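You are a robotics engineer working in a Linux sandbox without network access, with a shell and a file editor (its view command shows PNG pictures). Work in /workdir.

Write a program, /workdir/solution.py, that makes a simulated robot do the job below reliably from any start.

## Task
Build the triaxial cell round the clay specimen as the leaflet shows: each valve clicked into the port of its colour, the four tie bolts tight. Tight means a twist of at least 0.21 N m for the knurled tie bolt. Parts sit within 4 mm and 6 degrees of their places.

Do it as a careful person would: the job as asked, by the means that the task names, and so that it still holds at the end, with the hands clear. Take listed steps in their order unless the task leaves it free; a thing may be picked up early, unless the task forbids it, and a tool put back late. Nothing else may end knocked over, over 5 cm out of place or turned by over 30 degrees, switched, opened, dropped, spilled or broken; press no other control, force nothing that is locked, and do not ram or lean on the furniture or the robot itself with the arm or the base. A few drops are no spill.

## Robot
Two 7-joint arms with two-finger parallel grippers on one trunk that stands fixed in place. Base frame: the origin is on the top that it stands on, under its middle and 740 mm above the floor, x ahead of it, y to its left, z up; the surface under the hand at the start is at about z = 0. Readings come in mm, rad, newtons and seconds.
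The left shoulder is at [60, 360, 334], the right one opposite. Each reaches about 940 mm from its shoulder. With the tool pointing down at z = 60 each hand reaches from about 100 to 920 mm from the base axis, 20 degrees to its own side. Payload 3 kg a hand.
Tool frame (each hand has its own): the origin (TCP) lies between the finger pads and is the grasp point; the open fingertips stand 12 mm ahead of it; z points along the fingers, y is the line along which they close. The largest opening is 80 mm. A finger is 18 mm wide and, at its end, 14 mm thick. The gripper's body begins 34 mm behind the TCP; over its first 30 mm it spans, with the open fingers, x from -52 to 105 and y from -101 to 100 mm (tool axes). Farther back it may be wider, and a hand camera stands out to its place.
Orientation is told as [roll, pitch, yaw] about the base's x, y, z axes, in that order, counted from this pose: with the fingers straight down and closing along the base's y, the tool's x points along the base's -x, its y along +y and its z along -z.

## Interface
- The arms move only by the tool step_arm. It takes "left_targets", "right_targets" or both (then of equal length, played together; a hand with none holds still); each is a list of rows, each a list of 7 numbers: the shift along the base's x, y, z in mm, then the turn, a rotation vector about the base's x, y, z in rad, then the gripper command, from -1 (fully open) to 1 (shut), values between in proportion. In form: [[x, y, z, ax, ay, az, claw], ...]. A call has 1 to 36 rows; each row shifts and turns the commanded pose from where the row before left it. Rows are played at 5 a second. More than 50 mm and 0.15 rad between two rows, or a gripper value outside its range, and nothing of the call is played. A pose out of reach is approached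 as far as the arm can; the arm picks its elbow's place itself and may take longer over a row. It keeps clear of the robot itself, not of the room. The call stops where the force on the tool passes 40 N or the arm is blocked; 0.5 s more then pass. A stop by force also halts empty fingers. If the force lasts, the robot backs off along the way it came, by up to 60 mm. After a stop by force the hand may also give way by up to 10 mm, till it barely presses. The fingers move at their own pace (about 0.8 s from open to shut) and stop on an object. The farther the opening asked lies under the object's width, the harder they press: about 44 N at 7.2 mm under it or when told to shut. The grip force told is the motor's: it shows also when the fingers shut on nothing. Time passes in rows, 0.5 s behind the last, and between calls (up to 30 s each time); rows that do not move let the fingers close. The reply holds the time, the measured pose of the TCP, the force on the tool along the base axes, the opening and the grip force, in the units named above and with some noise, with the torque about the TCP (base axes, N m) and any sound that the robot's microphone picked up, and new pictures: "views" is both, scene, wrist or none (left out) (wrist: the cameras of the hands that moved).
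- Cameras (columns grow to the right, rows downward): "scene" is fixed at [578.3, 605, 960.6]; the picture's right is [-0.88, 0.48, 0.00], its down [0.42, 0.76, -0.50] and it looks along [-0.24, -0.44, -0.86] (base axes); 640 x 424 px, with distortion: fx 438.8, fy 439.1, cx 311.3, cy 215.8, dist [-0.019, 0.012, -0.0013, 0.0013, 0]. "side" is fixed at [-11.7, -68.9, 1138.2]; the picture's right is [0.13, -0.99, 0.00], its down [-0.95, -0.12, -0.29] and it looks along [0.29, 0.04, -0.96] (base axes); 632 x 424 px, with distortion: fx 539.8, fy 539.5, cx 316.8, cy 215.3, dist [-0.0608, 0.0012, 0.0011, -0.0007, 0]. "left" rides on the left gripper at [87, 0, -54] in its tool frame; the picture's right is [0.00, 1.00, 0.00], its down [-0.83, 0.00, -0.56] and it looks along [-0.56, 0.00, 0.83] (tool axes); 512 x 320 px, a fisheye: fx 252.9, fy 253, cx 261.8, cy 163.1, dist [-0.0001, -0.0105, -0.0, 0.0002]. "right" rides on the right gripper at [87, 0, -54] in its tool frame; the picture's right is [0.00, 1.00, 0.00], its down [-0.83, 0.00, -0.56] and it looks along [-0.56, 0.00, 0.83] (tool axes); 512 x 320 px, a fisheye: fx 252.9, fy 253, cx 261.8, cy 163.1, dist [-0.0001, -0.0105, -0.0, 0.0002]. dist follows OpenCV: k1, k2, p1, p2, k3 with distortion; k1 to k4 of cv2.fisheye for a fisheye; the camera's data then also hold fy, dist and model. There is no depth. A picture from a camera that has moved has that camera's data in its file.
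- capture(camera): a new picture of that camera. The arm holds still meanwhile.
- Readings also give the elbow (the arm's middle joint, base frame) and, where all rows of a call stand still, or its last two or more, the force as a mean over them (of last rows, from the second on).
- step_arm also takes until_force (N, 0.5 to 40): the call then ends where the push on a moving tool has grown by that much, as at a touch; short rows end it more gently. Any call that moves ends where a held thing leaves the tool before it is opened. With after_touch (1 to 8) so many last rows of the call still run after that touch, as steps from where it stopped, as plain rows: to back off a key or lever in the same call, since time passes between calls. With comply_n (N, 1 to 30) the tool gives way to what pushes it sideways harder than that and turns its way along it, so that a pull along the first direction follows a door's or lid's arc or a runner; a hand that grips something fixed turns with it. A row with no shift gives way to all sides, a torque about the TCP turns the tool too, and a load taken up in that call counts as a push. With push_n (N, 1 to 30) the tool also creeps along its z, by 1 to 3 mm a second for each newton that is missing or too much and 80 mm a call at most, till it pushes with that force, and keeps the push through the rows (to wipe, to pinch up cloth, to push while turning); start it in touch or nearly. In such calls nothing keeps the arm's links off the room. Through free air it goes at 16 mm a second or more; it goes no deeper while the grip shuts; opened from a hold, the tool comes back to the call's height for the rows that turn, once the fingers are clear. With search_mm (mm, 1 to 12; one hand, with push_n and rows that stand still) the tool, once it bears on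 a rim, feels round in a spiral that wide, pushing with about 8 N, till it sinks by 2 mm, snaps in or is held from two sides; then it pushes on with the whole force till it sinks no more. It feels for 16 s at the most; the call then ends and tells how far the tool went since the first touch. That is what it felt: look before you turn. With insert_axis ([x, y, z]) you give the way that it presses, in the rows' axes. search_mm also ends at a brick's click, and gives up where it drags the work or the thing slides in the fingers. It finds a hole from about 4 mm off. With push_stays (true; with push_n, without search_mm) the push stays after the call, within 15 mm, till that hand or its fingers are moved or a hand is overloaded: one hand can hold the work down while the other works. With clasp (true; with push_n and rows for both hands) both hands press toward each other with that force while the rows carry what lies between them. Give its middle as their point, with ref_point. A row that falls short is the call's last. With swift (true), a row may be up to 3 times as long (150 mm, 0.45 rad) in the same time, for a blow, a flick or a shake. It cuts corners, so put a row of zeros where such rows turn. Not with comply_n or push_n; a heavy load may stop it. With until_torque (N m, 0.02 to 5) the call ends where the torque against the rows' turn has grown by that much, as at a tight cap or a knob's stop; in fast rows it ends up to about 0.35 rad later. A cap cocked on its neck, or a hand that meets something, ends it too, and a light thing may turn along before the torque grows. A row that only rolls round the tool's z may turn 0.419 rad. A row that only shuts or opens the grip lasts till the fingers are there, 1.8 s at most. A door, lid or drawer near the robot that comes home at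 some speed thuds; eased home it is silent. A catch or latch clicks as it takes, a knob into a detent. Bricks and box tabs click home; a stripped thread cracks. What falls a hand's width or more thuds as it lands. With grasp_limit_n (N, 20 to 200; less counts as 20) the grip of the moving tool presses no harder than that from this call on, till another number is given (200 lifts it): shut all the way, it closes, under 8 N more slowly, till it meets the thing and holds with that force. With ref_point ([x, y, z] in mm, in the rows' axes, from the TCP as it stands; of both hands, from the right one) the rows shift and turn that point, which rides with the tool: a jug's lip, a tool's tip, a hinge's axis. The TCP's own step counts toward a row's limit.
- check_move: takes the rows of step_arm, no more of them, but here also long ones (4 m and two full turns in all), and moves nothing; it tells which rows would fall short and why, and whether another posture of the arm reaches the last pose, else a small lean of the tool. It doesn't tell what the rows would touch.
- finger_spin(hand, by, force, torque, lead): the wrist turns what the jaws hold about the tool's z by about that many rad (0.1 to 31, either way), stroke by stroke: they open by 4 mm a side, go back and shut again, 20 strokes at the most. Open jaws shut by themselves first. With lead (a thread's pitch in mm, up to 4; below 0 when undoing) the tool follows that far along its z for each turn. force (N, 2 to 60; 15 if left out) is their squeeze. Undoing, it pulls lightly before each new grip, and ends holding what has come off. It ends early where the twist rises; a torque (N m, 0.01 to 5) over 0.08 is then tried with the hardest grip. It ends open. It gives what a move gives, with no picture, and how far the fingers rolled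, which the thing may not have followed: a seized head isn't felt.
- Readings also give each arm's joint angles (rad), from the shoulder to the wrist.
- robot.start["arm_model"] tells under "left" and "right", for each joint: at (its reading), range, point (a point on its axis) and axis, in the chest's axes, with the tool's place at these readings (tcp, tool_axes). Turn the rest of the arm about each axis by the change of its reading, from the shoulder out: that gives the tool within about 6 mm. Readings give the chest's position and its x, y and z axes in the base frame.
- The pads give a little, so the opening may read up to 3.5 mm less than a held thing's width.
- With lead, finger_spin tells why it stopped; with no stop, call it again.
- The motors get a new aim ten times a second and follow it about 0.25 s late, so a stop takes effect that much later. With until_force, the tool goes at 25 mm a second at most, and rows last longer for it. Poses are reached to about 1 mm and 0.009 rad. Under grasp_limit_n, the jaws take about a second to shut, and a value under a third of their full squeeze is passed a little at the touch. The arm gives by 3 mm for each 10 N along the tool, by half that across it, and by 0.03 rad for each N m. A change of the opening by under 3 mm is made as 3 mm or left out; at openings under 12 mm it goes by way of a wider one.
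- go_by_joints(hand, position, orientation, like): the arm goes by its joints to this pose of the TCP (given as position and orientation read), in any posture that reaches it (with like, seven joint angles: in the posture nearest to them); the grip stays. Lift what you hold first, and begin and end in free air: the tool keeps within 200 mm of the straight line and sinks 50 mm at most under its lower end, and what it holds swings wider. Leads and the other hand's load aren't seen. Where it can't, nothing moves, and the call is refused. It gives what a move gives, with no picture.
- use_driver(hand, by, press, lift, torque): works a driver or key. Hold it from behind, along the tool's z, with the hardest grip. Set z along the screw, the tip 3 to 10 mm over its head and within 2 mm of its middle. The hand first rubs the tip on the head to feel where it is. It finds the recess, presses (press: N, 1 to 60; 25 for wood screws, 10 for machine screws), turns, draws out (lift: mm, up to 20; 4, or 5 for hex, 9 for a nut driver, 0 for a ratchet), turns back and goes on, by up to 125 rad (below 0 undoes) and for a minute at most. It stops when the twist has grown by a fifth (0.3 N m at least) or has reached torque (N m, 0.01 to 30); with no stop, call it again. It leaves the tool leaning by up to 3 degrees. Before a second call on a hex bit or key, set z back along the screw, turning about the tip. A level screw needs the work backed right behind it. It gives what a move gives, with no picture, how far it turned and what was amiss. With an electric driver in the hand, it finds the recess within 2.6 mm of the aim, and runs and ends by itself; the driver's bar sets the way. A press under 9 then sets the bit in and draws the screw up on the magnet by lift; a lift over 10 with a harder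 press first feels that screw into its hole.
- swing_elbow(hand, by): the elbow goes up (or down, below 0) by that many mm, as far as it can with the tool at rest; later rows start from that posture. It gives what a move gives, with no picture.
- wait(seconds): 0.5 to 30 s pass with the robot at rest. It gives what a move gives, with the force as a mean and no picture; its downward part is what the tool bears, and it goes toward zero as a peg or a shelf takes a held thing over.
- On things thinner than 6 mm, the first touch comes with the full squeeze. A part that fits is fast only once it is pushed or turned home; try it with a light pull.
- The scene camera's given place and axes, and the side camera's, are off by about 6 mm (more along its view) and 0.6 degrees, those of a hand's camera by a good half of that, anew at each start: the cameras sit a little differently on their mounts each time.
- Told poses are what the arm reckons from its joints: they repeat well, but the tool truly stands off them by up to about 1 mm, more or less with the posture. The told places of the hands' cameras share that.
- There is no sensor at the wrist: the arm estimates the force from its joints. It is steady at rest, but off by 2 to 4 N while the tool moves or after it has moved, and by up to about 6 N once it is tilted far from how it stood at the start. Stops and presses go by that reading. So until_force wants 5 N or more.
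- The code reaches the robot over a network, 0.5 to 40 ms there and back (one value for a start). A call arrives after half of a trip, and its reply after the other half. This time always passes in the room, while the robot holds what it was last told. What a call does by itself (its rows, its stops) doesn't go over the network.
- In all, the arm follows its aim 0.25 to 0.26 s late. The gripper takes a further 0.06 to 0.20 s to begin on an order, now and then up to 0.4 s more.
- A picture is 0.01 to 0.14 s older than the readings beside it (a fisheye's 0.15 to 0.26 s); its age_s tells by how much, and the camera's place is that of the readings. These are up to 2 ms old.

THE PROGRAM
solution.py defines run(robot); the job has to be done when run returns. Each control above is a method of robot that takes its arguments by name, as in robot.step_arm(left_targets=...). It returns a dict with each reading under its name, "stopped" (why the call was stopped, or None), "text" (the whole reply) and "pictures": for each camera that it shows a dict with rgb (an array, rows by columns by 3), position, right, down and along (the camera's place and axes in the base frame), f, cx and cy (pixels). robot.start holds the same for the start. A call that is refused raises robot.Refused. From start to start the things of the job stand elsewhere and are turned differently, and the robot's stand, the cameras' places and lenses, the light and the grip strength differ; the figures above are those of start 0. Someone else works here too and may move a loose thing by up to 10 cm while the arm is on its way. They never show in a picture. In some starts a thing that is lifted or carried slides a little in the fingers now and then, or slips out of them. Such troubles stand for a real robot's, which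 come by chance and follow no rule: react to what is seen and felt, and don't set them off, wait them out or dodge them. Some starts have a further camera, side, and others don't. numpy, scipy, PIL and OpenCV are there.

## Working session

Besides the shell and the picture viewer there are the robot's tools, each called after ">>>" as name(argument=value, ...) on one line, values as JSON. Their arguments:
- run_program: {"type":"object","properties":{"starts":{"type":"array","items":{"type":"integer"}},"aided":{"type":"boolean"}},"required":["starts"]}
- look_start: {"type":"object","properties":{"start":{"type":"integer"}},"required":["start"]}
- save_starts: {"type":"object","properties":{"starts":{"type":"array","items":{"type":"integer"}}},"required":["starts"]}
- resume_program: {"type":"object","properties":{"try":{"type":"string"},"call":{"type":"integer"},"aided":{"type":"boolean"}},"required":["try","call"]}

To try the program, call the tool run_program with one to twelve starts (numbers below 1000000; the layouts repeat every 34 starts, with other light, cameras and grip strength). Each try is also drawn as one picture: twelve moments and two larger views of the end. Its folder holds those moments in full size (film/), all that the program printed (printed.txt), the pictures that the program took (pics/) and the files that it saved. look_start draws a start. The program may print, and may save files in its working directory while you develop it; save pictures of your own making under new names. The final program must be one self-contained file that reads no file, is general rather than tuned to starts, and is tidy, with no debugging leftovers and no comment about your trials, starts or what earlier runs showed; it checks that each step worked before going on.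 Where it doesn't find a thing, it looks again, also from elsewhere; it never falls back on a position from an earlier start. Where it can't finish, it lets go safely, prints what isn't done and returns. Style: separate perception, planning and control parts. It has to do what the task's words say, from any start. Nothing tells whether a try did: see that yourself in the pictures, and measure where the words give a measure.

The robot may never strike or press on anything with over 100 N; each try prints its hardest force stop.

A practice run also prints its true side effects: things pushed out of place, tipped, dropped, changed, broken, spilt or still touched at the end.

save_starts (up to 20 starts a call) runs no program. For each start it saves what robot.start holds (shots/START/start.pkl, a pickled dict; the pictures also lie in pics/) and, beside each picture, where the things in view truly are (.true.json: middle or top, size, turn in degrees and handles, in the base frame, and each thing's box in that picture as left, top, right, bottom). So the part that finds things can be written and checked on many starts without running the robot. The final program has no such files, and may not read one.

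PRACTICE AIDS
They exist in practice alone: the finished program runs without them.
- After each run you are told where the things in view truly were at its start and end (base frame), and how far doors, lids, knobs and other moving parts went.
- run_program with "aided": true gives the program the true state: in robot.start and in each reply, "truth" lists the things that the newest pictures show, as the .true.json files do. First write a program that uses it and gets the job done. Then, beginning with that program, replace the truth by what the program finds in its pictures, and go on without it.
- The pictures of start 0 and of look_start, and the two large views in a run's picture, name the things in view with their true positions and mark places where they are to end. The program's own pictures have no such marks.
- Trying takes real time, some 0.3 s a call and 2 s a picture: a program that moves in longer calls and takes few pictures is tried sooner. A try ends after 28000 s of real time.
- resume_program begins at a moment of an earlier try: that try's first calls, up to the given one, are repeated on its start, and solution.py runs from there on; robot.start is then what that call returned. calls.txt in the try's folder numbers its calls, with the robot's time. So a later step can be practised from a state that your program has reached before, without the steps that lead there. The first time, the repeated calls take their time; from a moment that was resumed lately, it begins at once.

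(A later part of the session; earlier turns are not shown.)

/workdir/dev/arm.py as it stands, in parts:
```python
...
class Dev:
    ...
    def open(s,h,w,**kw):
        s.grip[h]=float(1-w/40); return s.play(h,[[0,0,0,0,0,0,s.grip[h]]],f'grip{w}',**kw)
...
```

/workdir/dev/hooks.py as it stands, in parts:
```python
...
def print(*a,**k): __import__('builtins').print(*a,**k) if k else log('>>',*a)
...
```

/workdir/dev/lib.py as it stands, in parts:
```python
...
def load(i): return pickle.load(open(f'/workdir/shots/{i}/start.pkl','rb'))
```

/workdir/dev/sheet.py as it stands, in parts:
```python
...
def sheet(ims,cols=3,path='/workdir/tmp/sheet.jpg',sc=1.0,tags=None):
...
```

```bash
cd /workdir; grep -v "best_for\|grasp_limit_n\|until_torque" runs/025*/log.txt | cut -c1-230 | head -230
```

```text
[ 917.4] == run_down bolt 1
[ 929.3]    around plate #0 q0.73 n175 moved [-0.5 -0.1  0. ] err [-0.1  0.3 -0.2] tilt 0.0/0 yaw 0.1
[ 929.3]    measure refit base #0 q0.98 n218 moved [ 0.2 -0.1  0. ] err [0.2 0.6 0. ] tilt 0.0/0 yaw 0.1
[ 931.8]     step_arm {'until_force': 9} L p=[212.2, 44.8, 202.3] F=[-2.2, -0.7, -0.4] Tz=0.09 w=38.2 g=0.0 
[ 937.1]    wind 4.40 False [(114.0, 39.0), (115.0, -59.0)]
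[ 937.7]     step_arm {'until_force': 6} L p=[208.5, 45.8, 202.2] F=[-2.8, -1.3, -1.3] Tz=0.0 w=27.6 g=38.1 @ 1 (left hand): touch
[ 937.7]    is_held_down True
[ 947.1]    wind 1.02 True [(114.0, -18.0), (115.0, -59.0)]
[ 949.1] == run_down bolt 2
[ 966.4]    around plate #1 q0.82 n187 moved [ 0.6 -1.2  0. ] err [ 0.4  0.1 -0.2] tilt 0.0/0 yaw -0.7
[ 966.4]    measure refit base #1 q0.99 n202 moved [-0.1  0.1  0. ] err [ 0.9 -0.5  0. ] tilt 0.0/0 yaw -0.3
[ 970.4]     step_arm {'until_force': 9} R p=[291.3, 140.3, 203.4] F=[0.2, 0.3, 1.0] Tz=0.04 w=38.0 g=0.0 
[ 975.4]    wind 4.40 False [(114.0, -18.0), (115.0, -59.0)]
[ 976.6]     step_arm {'until_force': 6} R p=[291.6, 140.1, 206.6] F=[-0.5, -0.1, 3.0] Tz=-0.02 w=27.2 g=38.6 @ 3 (right hand): touch
[ 977.8]     step_arm {'until_force': 6.0} R p=[291.6, 140.1, 206.6] F=[-0.1, 0.5, 0.7] Tz=-0.02 w=27.2 g=38.4 @ 3 (right hand): touch
[ 977.8]    is_held_down False
[ 987.7]    wind 4.40 False [(114.0, -18.0), (115.0, -59.0)]
[ 988.8]     step_arm {'until_force': 6} R p=[292.0, 139.9, 202.0] F=[3.4, 1.1, 0.7] Tz=0.05 w=26.8 g=37.6 @ 3 (right hand): touch
[ 988.8]    is_held_down True
[ 999.0]    wind 4.40 False [(114.0, -18.0), (115.0, -59.0)]
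[1008.6]    wind 4.40 False [(114.0, -18.0), (115.0, -59.0)]
[1016.5]    wind 4.41 False [(114.0, -18.0), (115.0, -59.0)]
[1025.7]    wind 4.41 False [(114.0, -18.0), (115.0, -59.0)]
[1035.3]    wind 4.40 False [(114.0, -18.0), (115.0, -59.0)]
[1044.4]    wind 2.14 True [(114.0, -17.0), (115.0, -59.0)]
[1046.6] == run_down bolt 3
[1057.0]    around plate #2 q0.46 n227 moved [-0.1  0.5  0. ] err [-0.7 -1.4 -2.2] tilt 0.0/3 yaw -0.7
[1057.0]    around plate #2 q0.49 n217 moved [-0. -0.  0.] err [ 1.1  3.2 -2.2] tilt 0.0/3 yaw -8.5
[1057.0]    find plate [253.05  97.23 160.83] err [ 1.1  3.2 -2.2] tilt 0.0/3 yaw -8.5
[1057.0]    measure refit base #2 q0.27 n103 moved [ 0.2 -0.1  0. ] err [24. 27.  0.] tilt 0.0/0 yaw -9.0
[1062.7]     step_arm {'until_force': 9} L p=[299.7, 138.4, 203.5] F=[-1.8, -0.9, -0.6] Tz=0.02 w=38.6 g=0.2 
[1065.4]    wind 0.18 True [(114.0, -17.0), (115.0, -60.0)]
[1066.6]     step_arm {'until_force': 6} L p=[298.6, 140.6, 202.1] F=[-1.7, -3.0, -1.9] Tz=0.01 w=26.8 g=38.2 @ 3 (left hand): touch
[1066.6]    is_held_down True
[1068.6] == run_down bolt 4
[1073.3]    around plate #3 q0.47 n123 moved [ 1.8 -0.9  0. ] err [ 1.8  3.3 -2.2] tilt 0.0/3 yaw -4.7
[1073.3]    find plate None None
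[1073.3] >> Trouble: the plate is not where it was.
[1073.3] == recover
[1076.3] == seek plate
[1092.0]    around plate #4 q0.60 n443 moved [-0. -0.  0.] err [ 0.2 -0.6 -2.2] tilt 0.0/3 yaw 0.8
[1092.0]    find plate [253.21  92.35 160.83] err [ 0.2 -0.6 -2.2] tilt 0.0/3 yaw 0.8
[1092.0] == run_down bolt 4
[1099.7]    around plate #7 q0.47 n232 moved [-0.7 -0.5  0. ] err [-0.5 -1.2 -2.2] tilt 0.0/3 yaw -0.3
[1099.7]    find plate None None
[1099.7] >> Trouble: the plate is not where it was.
[1099.7] == recover
[1102.8] == seek plate
[1117.7]    around plate #8 q0.65 n397 moved [-0.  0.  0.] err [-0.1 -0.5 -2.2] tilt 0.0/3 yaw 0.1
[1117.7]    find plate [252.9   92.49 160.83] err [-0.1 -0.5 -2.2] tilt 0.0/3 yaw 0.1
[1117.7] == run_down bolt 4
[1134.8]    around plate #11 q0.44 n215 moved [1.4 0.  0. ] err [ 1.3 -0.5 -2.2] tilt 0.0/3 yaw 1.2
[1134.8]    around plate #11 q0.49 n206 moved [-0. -0.  0.] err [ 1.4 -2.6 -2.2] tilt 0.0/3 yaw -2.8
[1134.8]    find plate [254.44  90.42 160.83] err [ 1.4 -2.6 -2.2] tilt 0.0/3 yaw -2.8
[1134.8]    measure refit base #11 q0.24 n138 moved [0.4 0.1 0. ] err [-22.8  21.6   0. ] tilt 0.0/0 yaw -3.0
[1140.5]     step_arm {'until_force': 9} R p=[297.5, 135.8, 203.3] F=[0.9, -0.7, 1.4] Tz=-0.03 w=37.8 g=0.0 
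[1143.0]    wind 0.29 True [(114.0, -17.0), (115.0, -60.0)]
[1144.0]     step_arm {'until_force': 6} R p=[293.6, 138.3, 202.2] F=[1.5, 1.4, 0.3] Tz=-0.03 w=27.0 g=37.4 @ 3 (right hand): touch
[1144.0]    is_held_down True
[1146.1] == draw_tight bolt 1
[1150.6]    around plate #12 q0.60 n143 moved [0.4 2.1 0. ] err [ 1.9 -0.5 -2.2] tilt 0.0/3 yaw 1.4
[1150.6]    measure refit base #12 q0.21 n148 moved [0.3 0.  0. ] err [-22.4  23.    0. ] tilt 0.0/0 yaw 0.7
[1154.0]     step_arm {'until_force': 9} R p=[206.9, 131.9, 203.0] F=[0.9, 1.3, 0.7] Tz=0.1 w=38.0 g=0.1 
[1160.8]    wind 3.10 False [(114.0, -17.0), (115.0, -60.0)]
[1173.0]    wind 3.10 False [(114.0, -17.0), (115.0, -60.0)]
[1183.4]    wind 3.11 False [(114.0, -17.0), (115.0, -60.0)]
[1194.2]    wind 3.10 False [(114.0, -17.0), (115.0, -60.0)]
[1206.2]    wind 3.10 False [(114.0, -17.0), (115.0, -60.0)]
[1216.9]    wind 3.09 False [(114.0, -17.0), (115.0, -60.0)]
[1228.1]    wind 3.10 False [(114.0, -17.0), (115.0, -60.0)]
[1240.5]    wind 3.09 False [(114.0, -17.0), (115.0, -60.0)]
[1251.0]    wind 1.00 True [(114.0, -17.0), (115.0, -60.0)]
[1255.4]    draw_tight angle 25.79 total turns 4.97 [([212.0, 45.0, 114.0], -17.0), ([299.0, 51.0, 115.0], -60.0)]
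[1255.4] == draw_tight bolt 2
[1270.8]    around plate #13 q0.48 n212 moved [-0.3  2.   0. ] err [ 1.6  1.5 -2.2] tilt 0.0/3 yaw -4.0
[1270.8]    around plate #13 q0.48 n212 moved [-0.   0.1  0. ] err [ 1.6  1.5 -2.2] tilt 0.0/3 yaw -4.0
[1270.8]    find plate [254.56  94.51 160.83] err [ 1.6  1.5 -2.2] tilt 0.0/3 yaw -4.0
[1270.8]    measure refit base #13 q0.00 n0 moved [0. 0. 0.] err [24.3 26.8  0. ] tilt 0.0/0 yaw -4.5
[1276.7]     step_arm {'until_force': 9} L p=[210.2, 138.2, 217.5] F=[-1.7, -2.1, 0.6] Tz=-0.1 w=37.6 g=0.2 @ 3 (left hand): touch
[1276.7] >> Trouble: the left hand did not arrive: stopped in row 3 (left hand): the force on the tool changed by as much as was asked; the commanded pose now lies on the row's line, as far along as the tool got.
[1276.7] == recover
[1279.6] == draw_tight bolt 2
[1292.0]    around plate #14 q0.44 n236 moved [-0.6 -1.9  0. ] err [ 0.9 -0.4 -2.2] tilt 0.0/3 yaw 0.1
[1292.0]    find plate None None
[1292.0] >> Trouble: the plate is not where it was.
[1292.0] == recover
[1295.2] == seek plate
[1319.8]    around plate #15 q0.67 n408 moved [0. 0. 0.] err [ 0.4 -0.2 -2.2] tilt 0.0/3 yaw 0.5
[1319.8]    find plate [253.43  92.79 160.83] err [ 0.4 -0.2 -2.2] tilt 0.0/3 yaw 0.5
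[1319.8] == draw_tight bolt 2
[1326.3]    around plate #18 q0.56 n192 moved [2.7 0.7 0. ] err [ 3.1  0.5 -2.2] tilt 0.0/3 yaw 1.0
[1326.3]    measure refit base #18 q0.50 n131 moved [-2.2 -0.8  0. ] err [-2.3 48.3  0. ] tilt 0.0/0 yaw -0.0
[1329.8]     step_arm {'until_force': 9} L p=[216.4, 45.6, 197.8] F=[-2.6, 0.9, -0.2] Tz=0.19 w=37.8 g=0.1 
[1336.4]    wind 3.10 False [(113.0, 167.0), (115.0, -60.0)]
[1343.2]    wind 0.11 True [(113.0, 161.0), (115.0, -60.0)]
[1347.2]    draw_tight angle 3.21 total turns 5.06 [([216.0, 46.0, 113.0], 120.0), ([304.0, 53.0, 115.0], -60.0)]
[1347.2] == draw_tight bolt 3
[1362.0]    around plate #19 q0.48 n224 moved [2.9 0.9 0. ] err [ 1.   0.3 -2.2] tilt 0.0/3 yaw 0.6
[1362.0]    around plate #19 q0.48 n224 moved [-0. -0.  0.] err [ 1.   0.3 -2.2] tilt 0.0/3 yaw 0.6
[1362.0]    find plate [258.98  94.33 160.83] err [ 1.   0.3 -2.2] tilt 0.0/3 yaw 0.6
[1362.0]    measure refit base #19 q0.98 n108 moved [-1.7 -1.3  0. ] err [0.9 0.4 0. ] tilt 0.0/0 yaw -0.0
[1368.6]     step_arm {'until_force': 9} R p=[307.8, 55.2, 203.5] F=[0.0, -0.2, 0.8] Tz=-0.08 w=37.8 g=0.1 
[1380.2]    wind 3.10 False [(113.0, 120.0), (114.0, 124.0)]
[1393.1]    wind 3.10 False [(113.0, 120.0), (114.0, -54.0)]
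[1408.4]    wind 3.10 False [(113.0, 120.0), (113.0, 130.0)]
[1422.8]    wind 3.10 False [(113.0, 120.0), (112.0, -47.0)]
[1435.9]    wind 3.09 False [(113.0, 120.0), (112.0, 138.0)]
[1446.7]    wind 3.10 False [(113.0, 120.0), (111.0, -41.0)]
[1456.5]    wind 3.11 False [(113.0, 120.0), (110.0, 141.0)]
[1468.3]    wind 3.10 False [(113.0, 120.0), (110.0, -38.0)]
[1480.6]    wind 2.38 True [(113.0, 120.0), (109.0, -174.0)]
[1485.7]    draw_tight angle 27.18 total turns 4.36 [([218.0, 46.0, 113.0], 120.0), ([306.0, 55.0, 109.0], 146.0)]
[1485.7] == draw_tight bolt 4
[1493.0]    around plate #20 q0.60 n214 moved [ 1.3 -0.4  0. ] err [ 1.3 -1.  -2.2] tilt 0.0/2 yaw -0.9
[1493.0]    measure refit base #20 q0.96 n112 moved [-0.5  1.4  0. ] err [0.8 0.5 0. ] tilt 0.0/0 yaw 0.3
[1498.6]     step_arm {'until_force': 9} R p=[213.8, 134.8, 203.7] F=[-0.6, -0.8, 1.6] Tz=-0.03 w=37.8 g=0.0 
[1506.5]    wind 2.14 True [(113.0, 120.0), (109.0, 146.0)]
[1510.3]    draw_tight angle 2.14 total turns 0.39 [([218.0, 46.0, 113.0], 120.0), ([306.0, 55.0, 109.0], 146.0)]
[1510.3] == draw_tight bolt 1
[1516.4]    around plate #21 q0.69 n168 moved [-1.3  4.6  0. ] err [ 0.1  2.6 -1.2] tilt 0.0/2 yaw 2.1
[1516.4]    measure refit base #21 q0.64 n147 moved [-0.1 -2.8  0. ] err [0.2 2.3 0. ] tilt 0.0/0 yaw 2.2
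[1521.8]     step_arm {'until_force': 9} R p=[220.6, 49.9, 197.1] F=[0.7, -0.8, 0.7] Tz=0.11 w=38.0 g=0.1 
[1525.5]    wind 1.30 False [(113.0, 46.0), (109.0, 146.0)]
[1533.1]    wind 1.29 False [(112.0, -29.0), (109.0, 147.0)]
[1540.7]    wind 1.30 False [(112.0, -104.0), (109.0, 147.0)]
[1548.2]    wind 1.30 False [(112.0, -179.0), (109.0, 147.0)]
[1556.8]    wind 1.30 False [(112.0, 106.0), (109.0, 147.0)]
[1564.5]    wind 1.29 False [(111.0, 30.0), (109.0, 147.0)]
[1573.6]    wind 1.30 False [(111.0, -44.0), (109.0, 147.0)]
[1579.5]    wind 0.33 True [(111.0, -64.0), (109.0, 146.0)]
[1583.7]    draw_tight angle 9.42 total turns 6.47 [([219.0, 47.0, 111.0], -104.0), ([307.0, 55.0, 109.0], 146.0)]
[1583.7] == draw_tight bolt 2
[1589.4]    around plate #22 q0.57 n254 moved [ 0.1 -2.6  0. ] err [-0.9 -0.  -1.2] tilt 0.0/2 yaw 4.4
[1589.4]    measure refit base #22 q0.25 n69 moved [0.3 0.  0. ] err [1.1 1.7 0. ] tilt 0.0/0 yaw 4.5
[1593.0]     step_arm {'until_force': 9} R p=[295.3, 147.1, 197.6] F=[1.2, -0.7, 1.3] Tz=-0.05 w=38.0 g=0.1 
[1596.2]    wind 0.04 True [(111.0, -104.0), (109.0, 146.0)]
[1600.4]    draw_tight angle 0.04 total turns 5.06 [([219.0, 47.0, 111.0], -104.0), ([307.0, 55.0, 109.0], 146.0)]
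[1600.4] == draw_tight bolt 3
[1612.4]    around plate #23 q0.55 n236 moved [0.4 0.9 0. ] err [-0.4  0.9 -1.2] tilt 0.0/2 yaw -0.5
[1612.4]    measure refit base #23 q0.97 n62 moved [ 0.7 -2.   0. ] err [-0.   0.4  0. ] tilt 0.0/0 yaw -0.2
[1616.0]     step_arm {'until_force': 9} L p=[307.2, 57.2, 198.8] F=[-0.6, 0.5, 0.1] Tz=0.15 w=38.2 g=0.0 
[1619.8]    wind 1.29 False [(111.0, -104.0), (109.0, 71.0)]
[1626.4]    wind 0.61 True [(111.0, -104.0), (109.0, 37.0)]
[1630.6]    draw_tight angle 1.91 total turns 4.66 [([219.0, 47.0, 111.0], -104.0), ([307.0, 55.0, 109.0], -2.0)]
[1630.6] == draw_tight bolt 4
[1643.9]    around plate #24 q0.52 n230 moved [ 0.6 -1.   0. ] err [ 0.2 -0.1 -1.2] tilt 0.0/2 yaw -0.4
[1643.9]    measure refit base #24 q0.00 n0 moved [0. 0. 0.] err [ 0.7 -0.6  0. ] tilt 0.0/0 yaw -0.1
[1646.7]     step_arm {'until_force': 9} R p=[211.8, 134.8, 203.5] F=[-0.2, -0.8, 1.3] Tz=-0.05 w=38.2 g=0.1 
[1652.1]    wind 1.30 False [(111.0, -104.0), (109.0, -2.0)]
[1658.8]    wind 0.29 True [(111.0, -104.0), (109.0, -2.0)]
[1662.6]    draw_tight angle 1.59 total turns 0.64 [([219.0, 47.0, 111.0], -104.0), ([307.0, 55.0, 109.0], -2.0)]
[1662.6] == draw_tight bolt 1
[1667.2]    around plate #25 q0.71 n168 moved [-0.3  2.8  0. ] err [-0.1  2.7 -1.2] tilt 0.0/2 yaw 1.0
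[1667.2]    measure refit base #25 q0.96 n152 moved [ 0.1 -1.5  0. ] err [0.6 0.7 0. ] tilt 0.0/0 yaw 0.1
[1671.9]     step_arm {'until_force': 9} R p=[221.7, 49.3, 196.0] F=[0.5, -0.3, 2.1] Tz=0.04 w=37.8 g=0.1 
[1675.5]    wind 1.30 False [(111.0, -179.0), (109.0, 0.0)]
[1681.8]    wind 1.30 False [(110.0, 106.0), (109.0, 3.0)]
[1688.5]    wind 1.10 True [(110.0, 42.0), (109.0, 4.0)]
[1692.7]    draw_tight angle 3.70 total turns 7.06 [([219.0, 47.0, 110.0], 3.0), ([307.0, 55.0, 109.0], 4.0)]
[1692.7] == draw_tight bolt 3
[1704.4]    around plate #26 q0.63 n237 moved [ 0.2 -1.1  0. ] err [ 1.1  1.6 -1.2] tilt 0.0/1 yaw 2.4
[1704.4]    measure refit base #26 q0.97 n78 moved [-0.3  0.7  0. ] err [0.3 0.3 0. ] tilt 0.0/0 yaw -0.4
[1707.2]     step_arm {'until_force': 9} L p=[309.2, 59.9, 197.6] F=[-3.3, 0.0, -2.2] Tz=0.17 w=38.2 g=0.1 
[1711.5]    wind 1.23 True [(110.0, 4.0), (109.0, -67.0)]
[1715.7]    draw_tight angle 1.23 total turns 4.85 [([220.0, 49.0, 110.0], 4.0), ([307.0, 58.0, 108.0], -107.0)]
[1715.7] == draw_tight bolt 4
[1729.4]    around plate #27 q0.61 n243 moved [ 0.1 -0.1  0. ] err [ 1.2 -0.5 -1.2] tilt 0.0/1 yaw 1.7
[1729.4]    measure refit base #27 q0.97 n75 moved [-0.   2.8  0. ] err [0.6 1.1 0. ] tilt 0.0/0 yaw 0.3
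[1733.6]     step_arm {'until_force': 9} R p=[210.9, 135.0, 201.6] F=[1.3, 0.0, 1.5] Tz=0.0 w=38.0 g=0.0 
[1738.0]    wind 0.84 True [(110.0, 4.0), (108.0, -107.0)]
[1741.8]    draw_tight angle 0.84 total turns 0.77 [([220.0, 49.0, 110.0], 4.0), ([307.0, 58.0, 108.0], -106.0)]
[1741.8] == draw_tight bolt 1
[1748.2]    around plate #28 q0.82 n161 moved [-0.8  2.6  0. ] err [ 0.4  2.1 -1.2] tilt 0.0/1 yaw 1.2
[1748.2]    measure refit base #28 q0.99 n151 moved [ 0.8 -2.6  0. ] err [0.8 1.  0. ] tilt 0.0/0 yaw 0.7
[1752.2]     step_arm {'until_force': 9} R p=[221.1, 51.4, 196.0] F=[-0.1, -0.1, 1.7] Tz=0.02 w=38.0 g=0.0 
[1757.5]    wind 1.30 False [(110.0, -71.0), (108.0, -105.0)]
[1764.5]    wind 1.30 False [(110.0, -148.0), (108.0, -103.0)]
[1770.6]    wind 0.26 True [(110.0, -163.0), (108.0, -103.0)]
[1775.2]    draw_tight angle 2.87 total turns 7.51 [([219.0, 48.0, 109.0], 157.0), ([307.0, 58.0, 108.0], -103.0)]
[1775.2] == draw_tight bolt 3
[1787.3]    around plate #29 q0.68 n237 moved [-0.1 -0.6  0. ] err [ 0.4  1.5 -1.2] tilt 0.0/1 yaw 1.3
[1787.3]    measure refit base #29 q0.97 n72 moved [-0.4  0.3  0. ] err [0.2 0.6 0. ] tilt 0.0/0 yaw 0.2
[1790.6]     step_arm {'until_force': 9} L p=[308.7, 61.2, 198.2] F=[-0.9, 0.8, 0.6] Tz=0.1 w=37.8 g=0.1 
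[1795.1]    wind 0.94 True [(109.0, 158.0), (108.0, -159.0)]
[1799.3]    draw_tight angle 0.94 total turns 5.01 [([219.0, 49.0, 109.0], 158.0), ([307.0, 58.0, 108.0], 163.0)]
[1799.3] == draw_tight bolt 4
[1813.2]    around plate #30 q0.67 n230 moved [ 0.2 -1.2  0. ] err [ 0.6  0.2 -1.2] tilt 0.0/1 yaw 0.4
[1813.2]    measure refit base #30 q0.00 n0 moved [0. 0. 0.] err [ 0.  -0.7  0. ] tilt 0.0/0 yaw -0.7
[1817.9]     step_arm {'until_force': 9} R p=[211.0, 137.7, 203.4] F=[1.0, -1.5, 1.4] Tz=0.06 w=38.0 g=0.0 
[1824.2]    wind 0.88 True [(109.0, 158.0), (108.0, 163.0)]
[1828.0]    draw_tight angle 0.88 total turns 0.91 [([219.0, 49.0, 109.0], 158.0), ([307.0, 58.0, 108.0], 163.0)]
[1828.0] == draw_tight bolt 1
[1833.4]    around plate #31 q0.80 n170 moved [-0.6  1.5  0. ] err [-0.   1.7 -1.2] tilt 0.0/1 yaw 1.1
[1833.4]    measure refit base #31 q0.99 n148 moved [ 0.5 -0.   0. ] err [0.4 0.8 0. ] tilt 0.0/0 yaw 0.7
[1836.7]     step_arm {'until_force': 9} R p=[221.2, 50.1, 194.9] F=[0.8, -0.3, 2.0] Tz=0.09 w=38.4 g=0.1 
[1842.0]    wind 1.30 False [(109.0, 83.0), (108.0, 164.0)]
[1851.7]    wind 1.17 True [(109.0, 16.0), (108.0, 166.0)]
[1855.9]    draw_tight angle 2.47 total turns 7.91 [([219.0, 49.0, 109.0], -25.0), ([307.0, 58.0, 108.0], 166.0)]
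[1855.9] == draw_tight bolt 3
[1866.6]    around plate #32 q0.73 n235 moved [ 0.1 -0.3  0. ] err [ 0.1  1.4 -0.2] tilt 0.0/1 yaw 0.3
[1866.6]    measure refit base #32 q0.99 n70 moved [-0.1  0.4  0. ] err [0.2 0.9 0. ] tilt 0.0/0 yaw 0.1
[1869.1]     step_arm {'until_force': 9} L p=[307.8, 60.4, 197.5] F=[-0.5, -0.2, 1.4] Tz=0.3 w=37.8 g=0.3 
[1873.0]    wind 1.29 False [(109.0, -24.0), (108.0, 92.0)]
[1879.0]    wind 0.03 True [(109.0, -24.0), (108.0, 90.0)]
[1883.2]    draw_tight angle 1.32 total turns 5.21 [([219.0, 49.0, 109.0], -24.0), ([307.0, 59.0, 108.0], 51.0)]
[1883.2] == draw_tight bolt 4
[1896.6]    around plate #33 q0.85 n231 moved [ 0.7 -1.1  0. ] err [ 0.8  0.2 -0.2] tilt 0.0/1 yaw 0.5
[1896.6]    measure refit base #33 q0.00 n0 moved [0. 0. 0.] err [ 1.  -1.2  0. ] tilt 0.0/0 yaw 0.3
[1899.2]     step_arm {'until_force': 9} R p=[211.2, 137.3, 202.7] F=[-0.7, -1.5, 0.9] Tz=-0.15 w=37.6 g=0.0 
[1903.3]    wind 0.72 True [(109.0, -25.0), (108.0, 51.0)]
[1907.8]    draw_tight angle 0.72 total turns 1.03 [([219.0, 49.0, 109.0], -25.0), ([307.0, 59.0, 108.0], 51.0)]
[1907.8] == draw_tight bolt 1
[1913.1]    around plate #34 q0.82 n173 moved [-0.8  0.7  0. ] err [-0.1  1.  -0.2] tilt 0.0/1 yaw 0.2
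[1913.1]    measure refit base #34 q1.00 n148 moved [0.1 0.4 0. ] err [ 0.4 -0.   0. ] tilt 0.0/0 yaw 0.7
[1915.6]     step_arm {'until_force': 9} R p=[219.9, 50.5, 195.7] F=[0.1, -0.6, 2.2] Tz=0.03 w=37.8 g=0.0 
[1919.5]    wind 1.31 False [(108.0, -100.0), (108.0, 51.0)]
[1925.7]    wind 1.30 False [(108.0, -176.0), (108.0, 51.0)]
[1930.3]    wind 0.15 True [(108.0, 176.0), (108.0, 51.0)]
[1934.1]    draw_tight angle 2.75 total turns 8.34 [([219.0, 49.0, 108.0], 137.0), ([306.0, 58.0, 108.0], 51.0)]
[1934.1] == draw_tight bolt 3
[1944.1]    around plate #35 q0.75 n236 moved [-0.4  0.1  0. ] err [ 0.6  1.1 -0.2] tilt 0.0/0 yaw -0.2
[1944.1]    measure refit base #35 q1.00 n63 moved [-0.1 -0.   0. ] err [0.6 1.  0. ] tilt 0.0/0 yaw 0.1
[1947.4]     step_arm {'until_force': 9} L p=[307.6, 59.8, 196.3] F=[-2.1, 1.4, 2.0] Tz=0.19 w=38.0 g=0.0 
[1951.5]    wind 0.91 True [(108.0, 137.0), (107.0, -5.0)]
[1955.3]    draw_tight angle 0.91 total turns 5.36 [([219.0, 49.0, 108.0], 137.0), ([306.0, 58.0, 107.0], -23.0)]
[1955.3] == draw_tight bolt 4
[1966.8]    around plate #36 q0.90 n231 moved [ 0.7 -0.9  0. ] err [ 1.3  0.2 -0.2] tilt 0.0/0 yaw 0.5
[1966.8]    measure refit base #36 q0.00 n0 moved [0. 0. 0.] err [1.7 0.2 0. ] tilt 0.0/0 yaw 0.8
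[1970.0]     step_arm {'until_force': 9} R p=[209.9, 136.9, 202.5] F=[-0.2, -0.1, 2.7] Tz=0.05 w=37.8 g=0.0 
[1973.8]    wind 0.35 True [(108.0, 137.0), (107.0, -22.0)]
```

View /workdir/runs/025_start28/film.png

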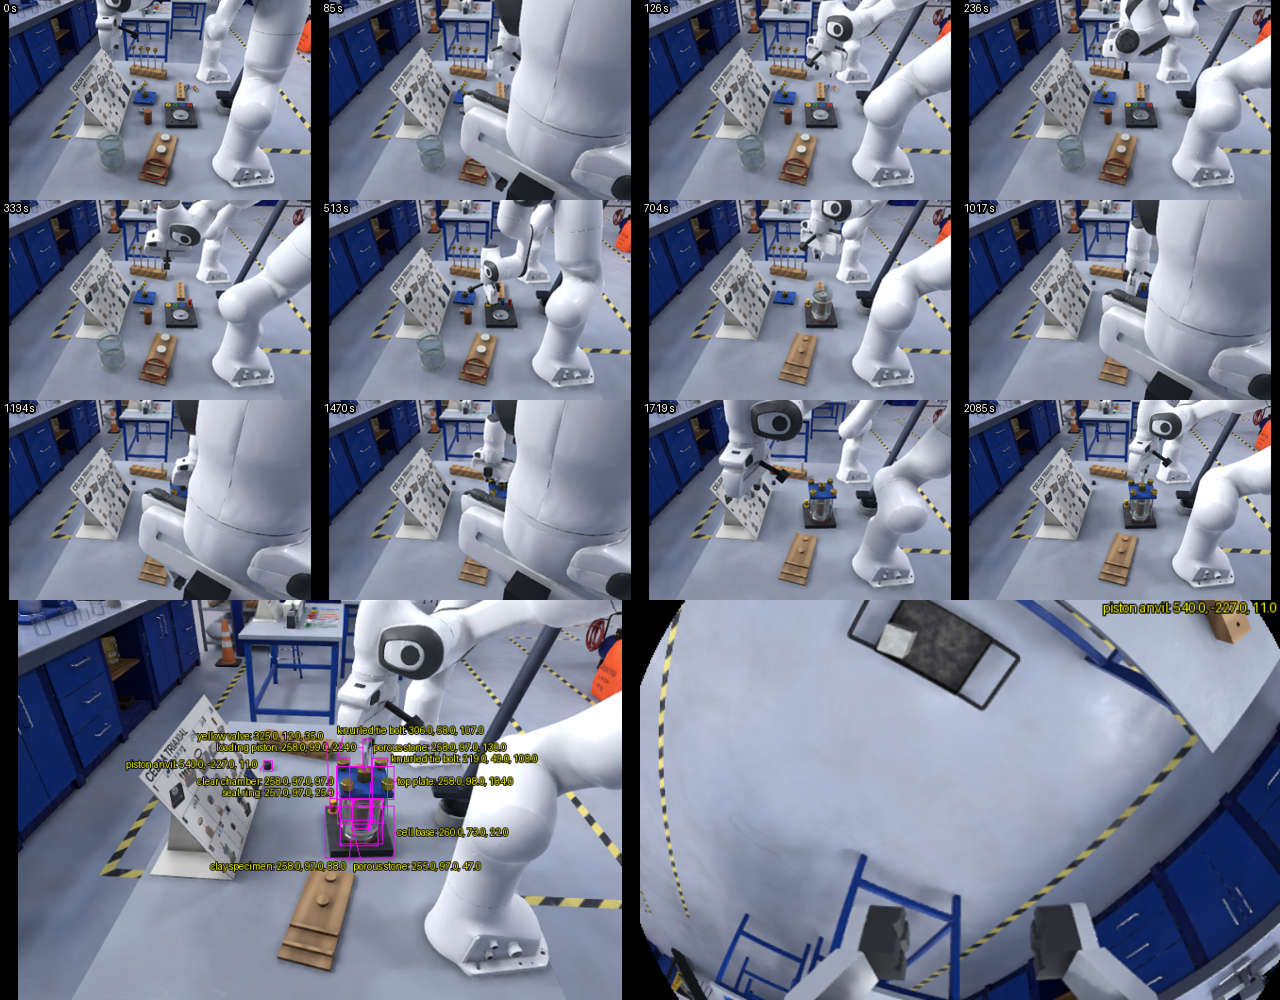

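```bash
cd /workdir; grep -v "best_for" runs/025*/log.txt | cut -c1-260 | tail -62; grep -n "insert_bolt bolt 2" -A45 runs/023*/log.txt | grep -v best_for | cut -c1-220 | tail -22
```

```text
[2046.0]    measure refit base #44 q0.82 n74 moved [0.2 0.1 0. ] err [ 0.4 -0.1  0. ] tilt 0.0/0 yaw -0.2
[2050.3]    held piston #45 q0.91 n80 moved [-0.03 -0.01 -0.01  0.   -0.    0.  ] err [ 0.3  0.1 -0. ] tilt 0.4/1 before err [ 0.3  0.1 -0. ] tilt 0.4/1
[2050.3]    around plate #45 q0.80 n157 moved [ 0.2 -0.1  0. ] err [ 0.7  0.3 -0.2] tilt 0.0/0 yaw -0.3
[2050.3]    measure refit base #45 q0.90 n79 moved [-0.3  0.1  0. ] err [ 0.3 -0.1  0. ] tilt 0.0/0 yaw -0.1
[2053.8]     step_arm {'until_force': 6.0} L p=[256.7, 99.9, 307.3] F=[-2.3, -0.9, -2.0] Tz=0.22 w=11.8 g=38.4 @ 9 (left hand): touch
[2053.8]    lower short 3.7 end off [-0.1  0.1  3.7] end [258.7  98.4 201.2]
[2053.8]    dab in at [-0.08  0.08 -0.  ]
[2055.4]     step_arm {'until_force': 10} L p=[257.0, 99.7, 291.4] F=[-0.1, -0.7, -7.3] Tz=0.07 w=11.8 g=38.3 @ 5 (left hand): touch
[2055.4]    lower short 26.3 end off [ 0.3 -0.2 26.3] end [259.   98.2 185.3]
[2055.4] >> Trouble: the piston sticks in the plate.
[2055.4] == recover
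[2058.8] == fit_piston piston
[2060.7]    held piston #46 q0.92 n80 moved [ 0.06  0.02 -0.   -0.02  0.    0.  ] err [ 0.5  0.2 -0.1] tilt 0.0/1 before err [ 0.6  0.2 -0.1] tilt 0.1/1
[2060.7]    around plate #46 q0.85 n157 moved [-0.3  0.2  0. ] err [ 0.5  0.5 -0.2] tilt 0.0/0 yaw -0.3
[2060.7]    measure refit base #46 q0.92 n71 moved [ 0.3 -0.2  0. ] err [ 0.3 -0.1  0. ] tilt 0.0/0 yaw -0.2
[2063.5]    held piston #47 q0.93 n80 moved [-0.14  0.05 -0.01 -0.01  0.   -0.  ] err [ 0.9 -0.1 -0.2] tilt 0.0/1 before err [ 0.8 -0.1 -0.2] tilt 0.0/1
[2063.5]    around plate #47 q0.79 n158 moved [ 0.5 -0.1  0. ] err [ 1.   0.4 -0.2] tilt 0.0/0 yaw -0.2
[2063.5]    measure refit base #47 q0.90 n81 moved [-0.4  0.1  0. ] err [ 0.4 -0.1  0. ] tilt 0.0/0 yaw -0.2
[2067.2]     step_arm {'until_force': 6.0} L p=[257.4, 99.8, 307.7] F=[-2.0, -0.5, -0.7] Tz=0.12 w=11.8 g=38.0 @ 8 (left hand): touch
[2067.2]    lower short 4.1 end off [-0.1  0.6  4.1] end [258.9  99.  201.6]
[2067.2]    dab in at [-0.08  0.64 -0.  ]
[2069.5]     step_arm {'until_force': 10} L p=[258.3, 99.0, 268.3] F=[-2.5, -1.0, 5.2] Tz=0.09 w=11.8 g=38.2 
[2069.5]    lower short 3.2 end off [ 0.9 -0.7  3.2] end [260.   98.1 162.2]
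[2069.5] >> Trouble: the piston sticks in the plate.
[2069.5] == recover
[2073.4] == fit_piston piston
[2075.3]    held piston #48 q0.88 n80 moved [ 0.06 -0.21  0.01  0.05  0.    0.  ] err [ 0.3  0.1 -0.2] tilt 0.2/1 before err [ 0.5  0.2 -0.2] tilt 0.2/1
[2075.3]    around plate #48 q0.84 n156 moved [-0.3  0.2  0. ] err [ 0.7  0.6 -0.2] tilt 0.0/0 yaw -0.2
[2075.3]    measure refit base #48 q0.89 n72 moved [ 0.3 -0.1  0. ] err [0.4 0.  0. ] tilt 0.0/0 yaw -0.2
[2077.4]    held piston #49 q0.89 n80 moved [-0.01  0.04 -0.01  0.02 -0.   -0.  ] err [ 0.9  0.4 -0.2] tilt 0.0/1 before err [ 0.9  0.3 -0.2] tilt 0.0/1
[2077.4]    around plate #49 q0.79 n161 moved [0.1 0.1 0. ] err [ 0.8  0.7 -0.2] tilt 0.0/0 yaw -0.3
[2077.4]    measure refit base #49 q0.86 n82 moved [-0.4  0.1  0. ] err [0.2 0.2 0. ] tilt 0.0/0 yaw -0.2
[2082.1]     step_arm {'until_force': 6.0} L p=[257.4, 99.5, 308.2] F=[-3.1, -0.3, -0.6] Tz=0.21 w=11.8 g=38.5 @ 9 (left hand): touch
[2082.1]    lower short 4.6 end off [ 0.1 -0.1  4.6] end [258.9  98.6 202.1]
[2082.1]    dab in at [ 0.08 -0.08  0.  ]
[2084.5]     step_arm {'until_force': 10} L p=[257.5, 99.5, 272.4] F=[-2.5, 2.4, -6.7] Tz=-0.01 w=11.8 g=37.7 @ 9 (left hand): touch
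[2084.5]    lower short 7.3 end off [0.1 0.2 7.3] end [258.9  98.9 166.3]
[2084.5] >> Trouble: the piston sticks in the plate.
[2084.5] Traceback (most recent call last):
  File "solution.py", line 2382, in run
    try: _run(robot)
         ~~~~^^^^^^^
  File "solution.py", line 2474, in go
    for t,s in steps: s()
                      ~^^
  File "solution.py", line 2330, in <lambda>
    return lambda: self.persist(step, *arguments)
                   ~~~~~~~~~~~~^^^^^^^^^^^^^^^^^^
  File "solution.py", line 2458, in _persist2
    snapshot(j,' '.join([getattr(step,'title',step.__name__),*map(str,a)])); return _persist(j,step,*a,**k)
                                                                                    ~~~~~~~~^^^^^^^^^^^^^^^
  File "solution.py", line 2308, in persist
    return step(*arguments)
  File "solution.py", line 2412, in g
    r=f(s,*a,**k)
  File "solution.py", line 2285, in fit_piston
    tool = self.feed_rod(arm, self.seat_on("plate", PISTON_SEAT), BUSH_TOP - PISTON_SEAT, 12)
  File "solution.py", line 2114, in feed_rod
    raise Trouble(f"the {arm.load} sticks in the plate")
<run_path>.Trouble: the piston sticks in the plate

[2084.5] real 1932 cpu 48
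60-[ 803.6]       glide settle [-0.3 -0.  -3.7  0.   2.5  1.2] -> [-0.2 -0.2 -0.   0.6 -7.  -6.8] end [ 1.1 -0.1 -0. ]
61-[ 804.4]       glide settle [-0.2 -0.2 -0.   0.6 -7.  -6.8] -> [ 0.  -0.3 -0.9 -0.3  1.5  2.2] end [-0.2 -0.3 -0.9]
62-[ 805.1]       glide settle [ 0.  -0.3 -0.9 -0.3  1.5  2.2] -> [ 0.3 -0.   0.6 -0.3  1.5  2.2] end [ 0.1 -0.   0.6]
63-[ 807.2]     step_arm {'until_force': 6.0} R p=[289.4, 142.4, 353.1] F=[0.8, 0.1, -0.2] Tz=-0.11 w=27.0 g=38.2 
64-[ 807.2]    lower short -1.0 end off [ 0.7 -0.3 -1. ] end [291.6 141.6 169. ]
65-[ 807.2]    dab in at [ 0.75 -0.24  0.01]
66-[ 809.7]     step_arm {'until_force': 10} R p=[289.4, 142.3, 305.9] F=[0.4, 0.2, 0.0] Tz=0.06 w=27.0 g=38.2 
67-[ 809.7]    lower short 0.2 end off [-0.3 -0.3  0.2] end [290.9 141.3 121.8]
68-[ 812.2]     step_arm {'until_force': 10} R p=[289.9, 142.8, 258.7] F=[1.6, -1.0, -0.2] Tz=0.05 w=27.0 g=38.1 
69-[ 812.2]    lower short 0.3 end off [-0.1  0.8  0.3] end [291.5 142.2  74.6]
70-[ 814.7]     step_arm {'until_force': 10} R p=[289.8, 141.1, 210.6] F=[1.1, 0.8, -0.2] Tz=-0.06 w=27.0 g=38.0 
71-[ 814.7]    lower short -0.5 end off [-0.9 -0.6 -0.5] end [291.  140.6  26.5]
72-[ 815.5]       glide settle [ 0.2  0.9 -0.5 -1.7 -3.7  2.2] -> [ 0.3 -0.1 -0.1 -1.7 -3.7  2.2] end [ 1.  -0.4 -0.1]
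73-[ 816.2]       glide settle [ 0.3 -0.1 -0.1 -1.7 -3.7  2.2] -> [ 0.2  0.  -0.1 -1.7 -3.7  2.2] end [ 0.9 -0.3 -0.1]
74-[ 816.9]       glide settle [ 0.2  0.  -0.1 -1.7 -3.7  2.2] -> [-0.5 -0.5 -0.2  8.4  7.1 -8.7] end [-1.8  1.  -0.3]
75-[ 818.4]     step_arm {'until_force': 6.0} R p=[289.7, 142.1, 203.1] F=[0.9, 1.6, -0.1] Tz=-0.01 w=27.0 g=37.4 
76-[ 818.4]    lower short 0.7 end off [ 0.8 -0.4  0.8] end [292.8 140.7  19.1]
77-[ 818.4]    dab in at [ 0.82 -0.4   0.01]
78-[ 822.9]       glide leave [ -1.3   1.  194.9   0.    0.    0. ] -> [-0.8  0.5  0.9  0.  -0.   2. ] end [-0.8  0.5  0.9]
79-[ 823.9] == insert_bolt bolt 3
82-[ 829.8]    around bolt 3 #8 q0.87 n98 moved [0.2 0.7 0. ] err [ 0.2  0.4 -0.5] tilt 0.0/0
83-[ 831.2]       glide approach [  0.1  -0.  -49.3   1.   -1.7  -2.2] -> [ 0.6  0.1 -0.3  1.  -1.7 -2.2] end [ 0.6  0.1 -0.3]
```

```bash
cd /workdir; for d in runs/016* runs/019* runs/021* runs/022* runs/023*; do echo $d $(grep -h "real" $d/log.txt | tail -1) $(stat -c %y $d/log.txt | cut -c6-19) $(stat -c %y $d/solution.py | cut -c6-19) $(wc -l < $d/calls.txt); done; grep -n "fit_piston" runs/025*/log.txt | head; sed -n '/== fit_piston/,$p' runs/025*/log.txt | grep "step_arm\|lower\|dab\|Trouble\|held" | head -24 | cut -c1-200
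```

```text
runs/016_start34 12-29 06:55:17 12-29 06:54:48 38
runs/016_start38 12-29 06:55:18 12-29 06:54:49 39
runs/016_start39 12-29 06:55:31 12-29 06:55:01 38
runs/016_start40 12-29 06:55:32 12-29 06:55:00 40
runs/016_start44 12-29 06:55:28 12-29 06:55:01 38
runs/016_start45 12-29 06:55:18 12-29 06:54:48 39
runs/016_start46 12-29 06:55:29 12-29 06:54:59 38
runs/016_start59 12-29 06:55:17 12-29 06:54:48 38
runs/019_start28 [ 260.1] real 210 cpu 67 12-29 07:34:47 12-29 07:31:16 153
runs/019_start46 [ 231.9] real 189 cpu 68 12-29 07:34:26 12-29 07:31:16 131
runs/021_start28 [ 323.5] real 289 cpu 72 12-29 07:49:09 12-29 07:44:19 219
runs/021_start46 [ 338.2] real 293 cpu 75 12-29 07:49:12 12-29 07:44:18 222
runs/022_start28 [1094.2] real 1259 cpu 115 12-29 08:19:37 12-29 07:58:37 780
runs/022_start46 [ 308.3] real 296 cpu 123 12-29 08:03:33 12-29 07:58:36 179
runs/023_start28 [2092.7] real 1684 cpu 48 12-29 09:12:22 12-29 08:37:03 1487
421:[1978.4] == fit_piston piston
440:[2016.0] == fit_piston piston
454:[2030.3] == fit_piston piston
468:[2044.1] == fit_piston piston
482:[2058.8] == fit_piston piston
496:[2073.4] == fit_piston piston
526:  File "solution.py", line 2285, in fit_piston
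[1997.3]     step_arm {'until_force': 9} L p=[363.5, -323.9, 112.2] F=[-3.4, -0.5, -2.2] Tz=0.19 w=28.2 g=0.1 
[1998.4]     step_arm {'grasp_limit_n': 200} L p=[363.6, -323.8, 111.9] F=[-3.7, -1.2, -1.3] Tz=0.09 w=12.0 g=37.9 
[2005.2]    held piston #38 q0.89 n80 moved [-1.05 -0.05 -0.03 -0.02 -0.    0.  ] err [ 1.   0.2 -0.3] tilt 0.2/0 before err [ 0.2  0.8 -0.3] tilt 0.2/0
[2008.0]    held piston #39 q0.92 n79 moved [-0.23  0.12 -0.02 -0.03 -0.   -0.  ] err [ 1.1 -0.3 -0. ] tilt 0.2/0 before err [ 0.8 -0.3 -0.1] tilt 0.1/0
[2011.4]     step_arm {'until_force': 6.0} L p=[258.1, 98.7, 307.3] F=[-0.7, -0.5, -1.8] Tz=0.13 w=11.8 g=38.2 @ 9 (left hand): touch
[2011.4]    lower short 3.7 end off [ 0.7 -0.2  3.7] end [259.5  98.4 201.2]
[2011.4]    dab in at [ 0.69 -0.23 -0.  ]
[2012.7]     step_arm {'until_force': 10} L p=[258.0, 98.9, 300.1] F=[-2.1, 0.1, -7.7] Tz=0.12 w=11.8 g=38.4 @ 4 (left hand): touch
[2012.7]    lower short 35.0 end off [ 0.1 -0.1 35. ] end [259.   98.6 194. ]
[2012.7] >> Trouble: the piston sticks in the plate.
[2017.9]    held piston #40 q0.92 n80 moved [-0.26 -0.03 -0.01 -0.    0.    0.  ] err [ 0.7 -0.5 -0.3] tilt 0.2/1 before err [ 0.5 -0.4 -0.3] tilt 0.2/1
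[2020.7]    held piston #41 q0.90 n80 moved [-0.03  0.01 -0.01 -0.01 -0.   -0.  ] err [ 0.3  0.5 -0.1] tilt 0.3/0 before err [ 0.3  0.5 -0.1] tilt 0.2/0
[2024.7]     step_arm {'until_force': 6.0} L p=[257.2, 99.4, 307.4] F=[-1.7, 0.2, -2.2] Tz=0.19 w=11.8 g=38.3 @ 9 (left hand): touch
[2024.7]    lower short 3.8 end off [0.2 0.3 3.8] end [258.9  99.  201.3]
[2024.7]    dab in at [ 0.15  0.32 -0.  ]
[2026.8]     step_arm {'until_force': 10} L p=[256.8, 99.2, 281.4] F=[-2.4, 0.3, -7.6] Tz=0.05 w=11.8 g=37.6 @ 8 (left hand): touch
[2026.8]    lower short 16.3 end off [-0.1 -0.4 16.3] end [258.9  98.4 175.3]
[2026.8] >> Trouble: the piston sticks in the plate.
[2032.2]    held piston #42 q0.92 n80 moved [ 0.04 -0.02 -0.   -0.01 -0.    0.  ] err [ 1.  -0.6 -0.4] tilt 0.1/0 before err [ 1.  -0.6 -0.4] tilt 0.1/0
[2034.3]    held piston #43 q0.91 n80 moved [ 0.02  0.05 -0.01 -0.    0.   -0.  ] err [ 0.1  0.1 -0.4] tilt 0.1/0 before err [ 0.1  0.1 -0.4] tilt 0.1/0
[2039.1]     step_arm {'until_force': 6.0} L p=[257.9, 99.5, 307.4] F=[-3.6, -0.2, -1.7] Tz=0.02 w=11.8 g=37.4 @ 9 (left hand): touch
[2039.1]    lower short 3.8 end off [0.5 0.1 3.8] end [259.1  98.6 201.3]
[2039.1]    dab in at [ 0.49  0.15 -0.  ]
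[2040.8]     step_arm {'until_force': 10} L p=[258.1, 99.2, 290.0] F=[-1.5, -0.1, -7.3] Tz=0.13 w=11.8 g=37.9 @ 6 (left hand): touch
```

```bash
cd /workdir; grep -n '"cap"\|"anvil"\|"piston"\|"plate"' src/d2_looks.py | cut -c1-220; python3 - <<'E'
import pickle,numpy as np
for r in ('022_start28','023_start28','024_start28','025_start28'):
    S=pickle.load(open(f'/workdir/runs/{r}/shots.pkl','rb'))
    last=None
    for i,s in enumerate(S):
        T=s['truth'] or []
        b=[t for t in T if t['name']=='cell base']
        if not b or s['state']['clock']<380: continue
        b=b[0]; y=np.radians(b['yaw']); c=np.array(b['centre'][:2])+24*np.array([-np.sin(y),np.cos(y)])
        row=[(t['name'].split()[-1][:4],*(np.array(t['centre'][:2])-c).round(0).astype(int).tolist(),int(t['centre'][2])) for t in T if np.hypot(*(np.array(t['centre'][:2])-c))<10]
        if len(row)>=6 and (last is None or s['state']['clock']-last>220): print(r[:3],i,s['state']['clock'],row); last=s['state']['clock']
E
```

```text
118:    face = box_edges(SHAPES["plate"][0])[4:]
135:        "plate": plate_look(),
146:        "cap": Look([upright(cap), on_its_head("cap", cap[2:]), on_its_side("cap")],
151:        "piston": Look([upright([edge_clue([(5.5, 114.5)], spacing=2)], 6), on_its_side("piston")],
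153:        "anvil": Look([upright(anvil + [edge_clue([(12.5, 20)], spacing=4)]), on_its_head("anvil", anvil),
154:                       on_its_side("anvil", painted("dark", 13, 0, 22))],
022 82 684.1 [('ston', -3, 0, 47), ('ston', 0, 0, 130), ('spec', 0, 0, 88), ('cap', -1, 1, 143), ('ring', 0, 0, 25), ('cham', 1, -1, 258)]
022 102 923.2 [('ston', -3, 0, 47), ('ston', 0, 0, 130), ('spec', 0, 0, 88), ('cap', -2, 0, 143), ('ring', -1, 0, 25), ('cham', 0, 0, 97), ('plat', 0, 0, 184)]
023 0 744.4 [('ston', -3, 0, 47), ('ston', 0, 0, 130), ('spec', 0, 0, 88), ('cap', -1, 1, 143), ('ring', 0, 0, 25), ('cham', 1, 0, 97), ('plat', 1, 0, 184)]
023 17 1016.0 [('ston', -3, 0, 47), ('ston', 0, 0, 130), ('spec', 0, 0, 88), ('cap', -1, 0, 143), ('ring', 0, 0, 25), ('cham', 0, 0, 97), ('plat', 0, 0, 184)]
023 20 1240.3 [('ston', -3, -1, 47), ('ston', 0, -1, 130), ('spec', 0, 0, 88), ('cap', -1, 0, 143), ('ring', 0, 0, 25), ('cham', 1, -1, 97), ('plat', 0, 0, 184)]
023 26 1500.0 [('ston', -3, 0, 47), ('ston', 0, 0, 130), ('spec', 0, 0, 88), ('cap', -1, 0, 143), ('ring', 0, 0, 25), ('cham', 0, -1, 97), ('plat', 0, -1, 185)]
023 43 1720.8 [('ston', -3, 0, 47), ('ston', 0, 0, 130), ('spec', 0, 0, 88), ('cap', -1, 0, 143), ('ring', 0, 0, 25), ('cham', 0, -1, 97), ('plat', 0, -1, 184)]
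023 92 1957.3 [('ston', -3, 0, 47), ('ston', 0, 0, 130), ('spec', 0, 0, 88), ('cap', -1, 0, 143), ('ring', 0, 0, 25), ('cham', 0, -1, 97), ('plat', 0, -1, 184)]
025 0 929.3 [('ston', -3, 0, 47), ('ston', 0, 0, 130), ('spec', 0, 0, 88), ('cap', -1, 1, 143), ('ring', 0, 0, 25), ('cham', 0, 0, 97), ('plat', 0, 0, 184)]
025 12 1150.6 [('ston', -2, 0, 47), ('ston', 1, 0, 130), ('spec', 1, 1, 88), ('cap', -1, 1, 143), ('ring', 0, 0, 25), ('cham', 1, 0, 97), ('plat', 1, 2, 186)]
025 20 1493.0 [('ston', -3, 0, 47), ('ston', 0, 0, 130), ('spec', 0, 0, 88), ('cap', -1, 0, 143), ('ring', -1, 0, 25), ('cham', 0, 0, 97), ('plat', 1, 1, 186)]
025 27 1729.4 [('ston', -2, 0, 47), ('ston', 1, 0, 130), ('spec', 1, 0, 88), ('cap', -1, 0, 143), ('ring', 0, 0, 25), ('cham', 1, 0, 97), ('plat', 1, 1, 185)]
025 36 1966.8 [('ston', -2, 0, 47), ('ston', 1, 0, 130), ('spec', 1, 0, 88), ('cap', -1, 0, 143), ('ring', 0, 0, 25), ('cham', 1, 0, 97), ('plat', 1, 1, 184)]
```

```bash
cd /workdir; python3 - <<'E'
import pickle,numpy as np,cv2
S=pickle.load(open('/workdir/runs/022_start28/shots.pkl','rb'))
tiles=[]
for i,s in enumerate(S):
    if 'cap' in [v[0] for v in s['loads'].values()] or (s['tag']=='pick' and any(t['name']=='specimen top cap' and t['box'][2]-t['box'][0]>45 for t in s['truth'])) or (s['tag']=='release' and any(t['name']=='specimen top cap' and t['centre'][2]>100 for t in s['truth']) and len(tiles)<4):
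        t=[t for t in s['truth'] if t['name']=='specimen top cap']
        if not t: continue
        l,tp,r,b=[int(v) for v in t[0]['box']]; cx,cy=(l+r)//2,(tp+b)//2; h=int(max(r-l,b-tp)*0.7)
        im=cv2.getRectSubPix(s['pic']['rgb'],(2*h,2*h),(cx,cy)); tiles.append(cv2.resize(im,(300,300),interpolation=cv2.INTER_CUBIC)); print(i,s['tag'])
cv2.imwrite('tmp/sheet.jpg',np.hstack(tiles[:4])[...,::-1])
E
```

```text
Traceback (most recent call last):
  File "<stdin>", line 5, in <module>
  File "<stdin>", line 5, in <genexpr>
KeyError: 'box'
```

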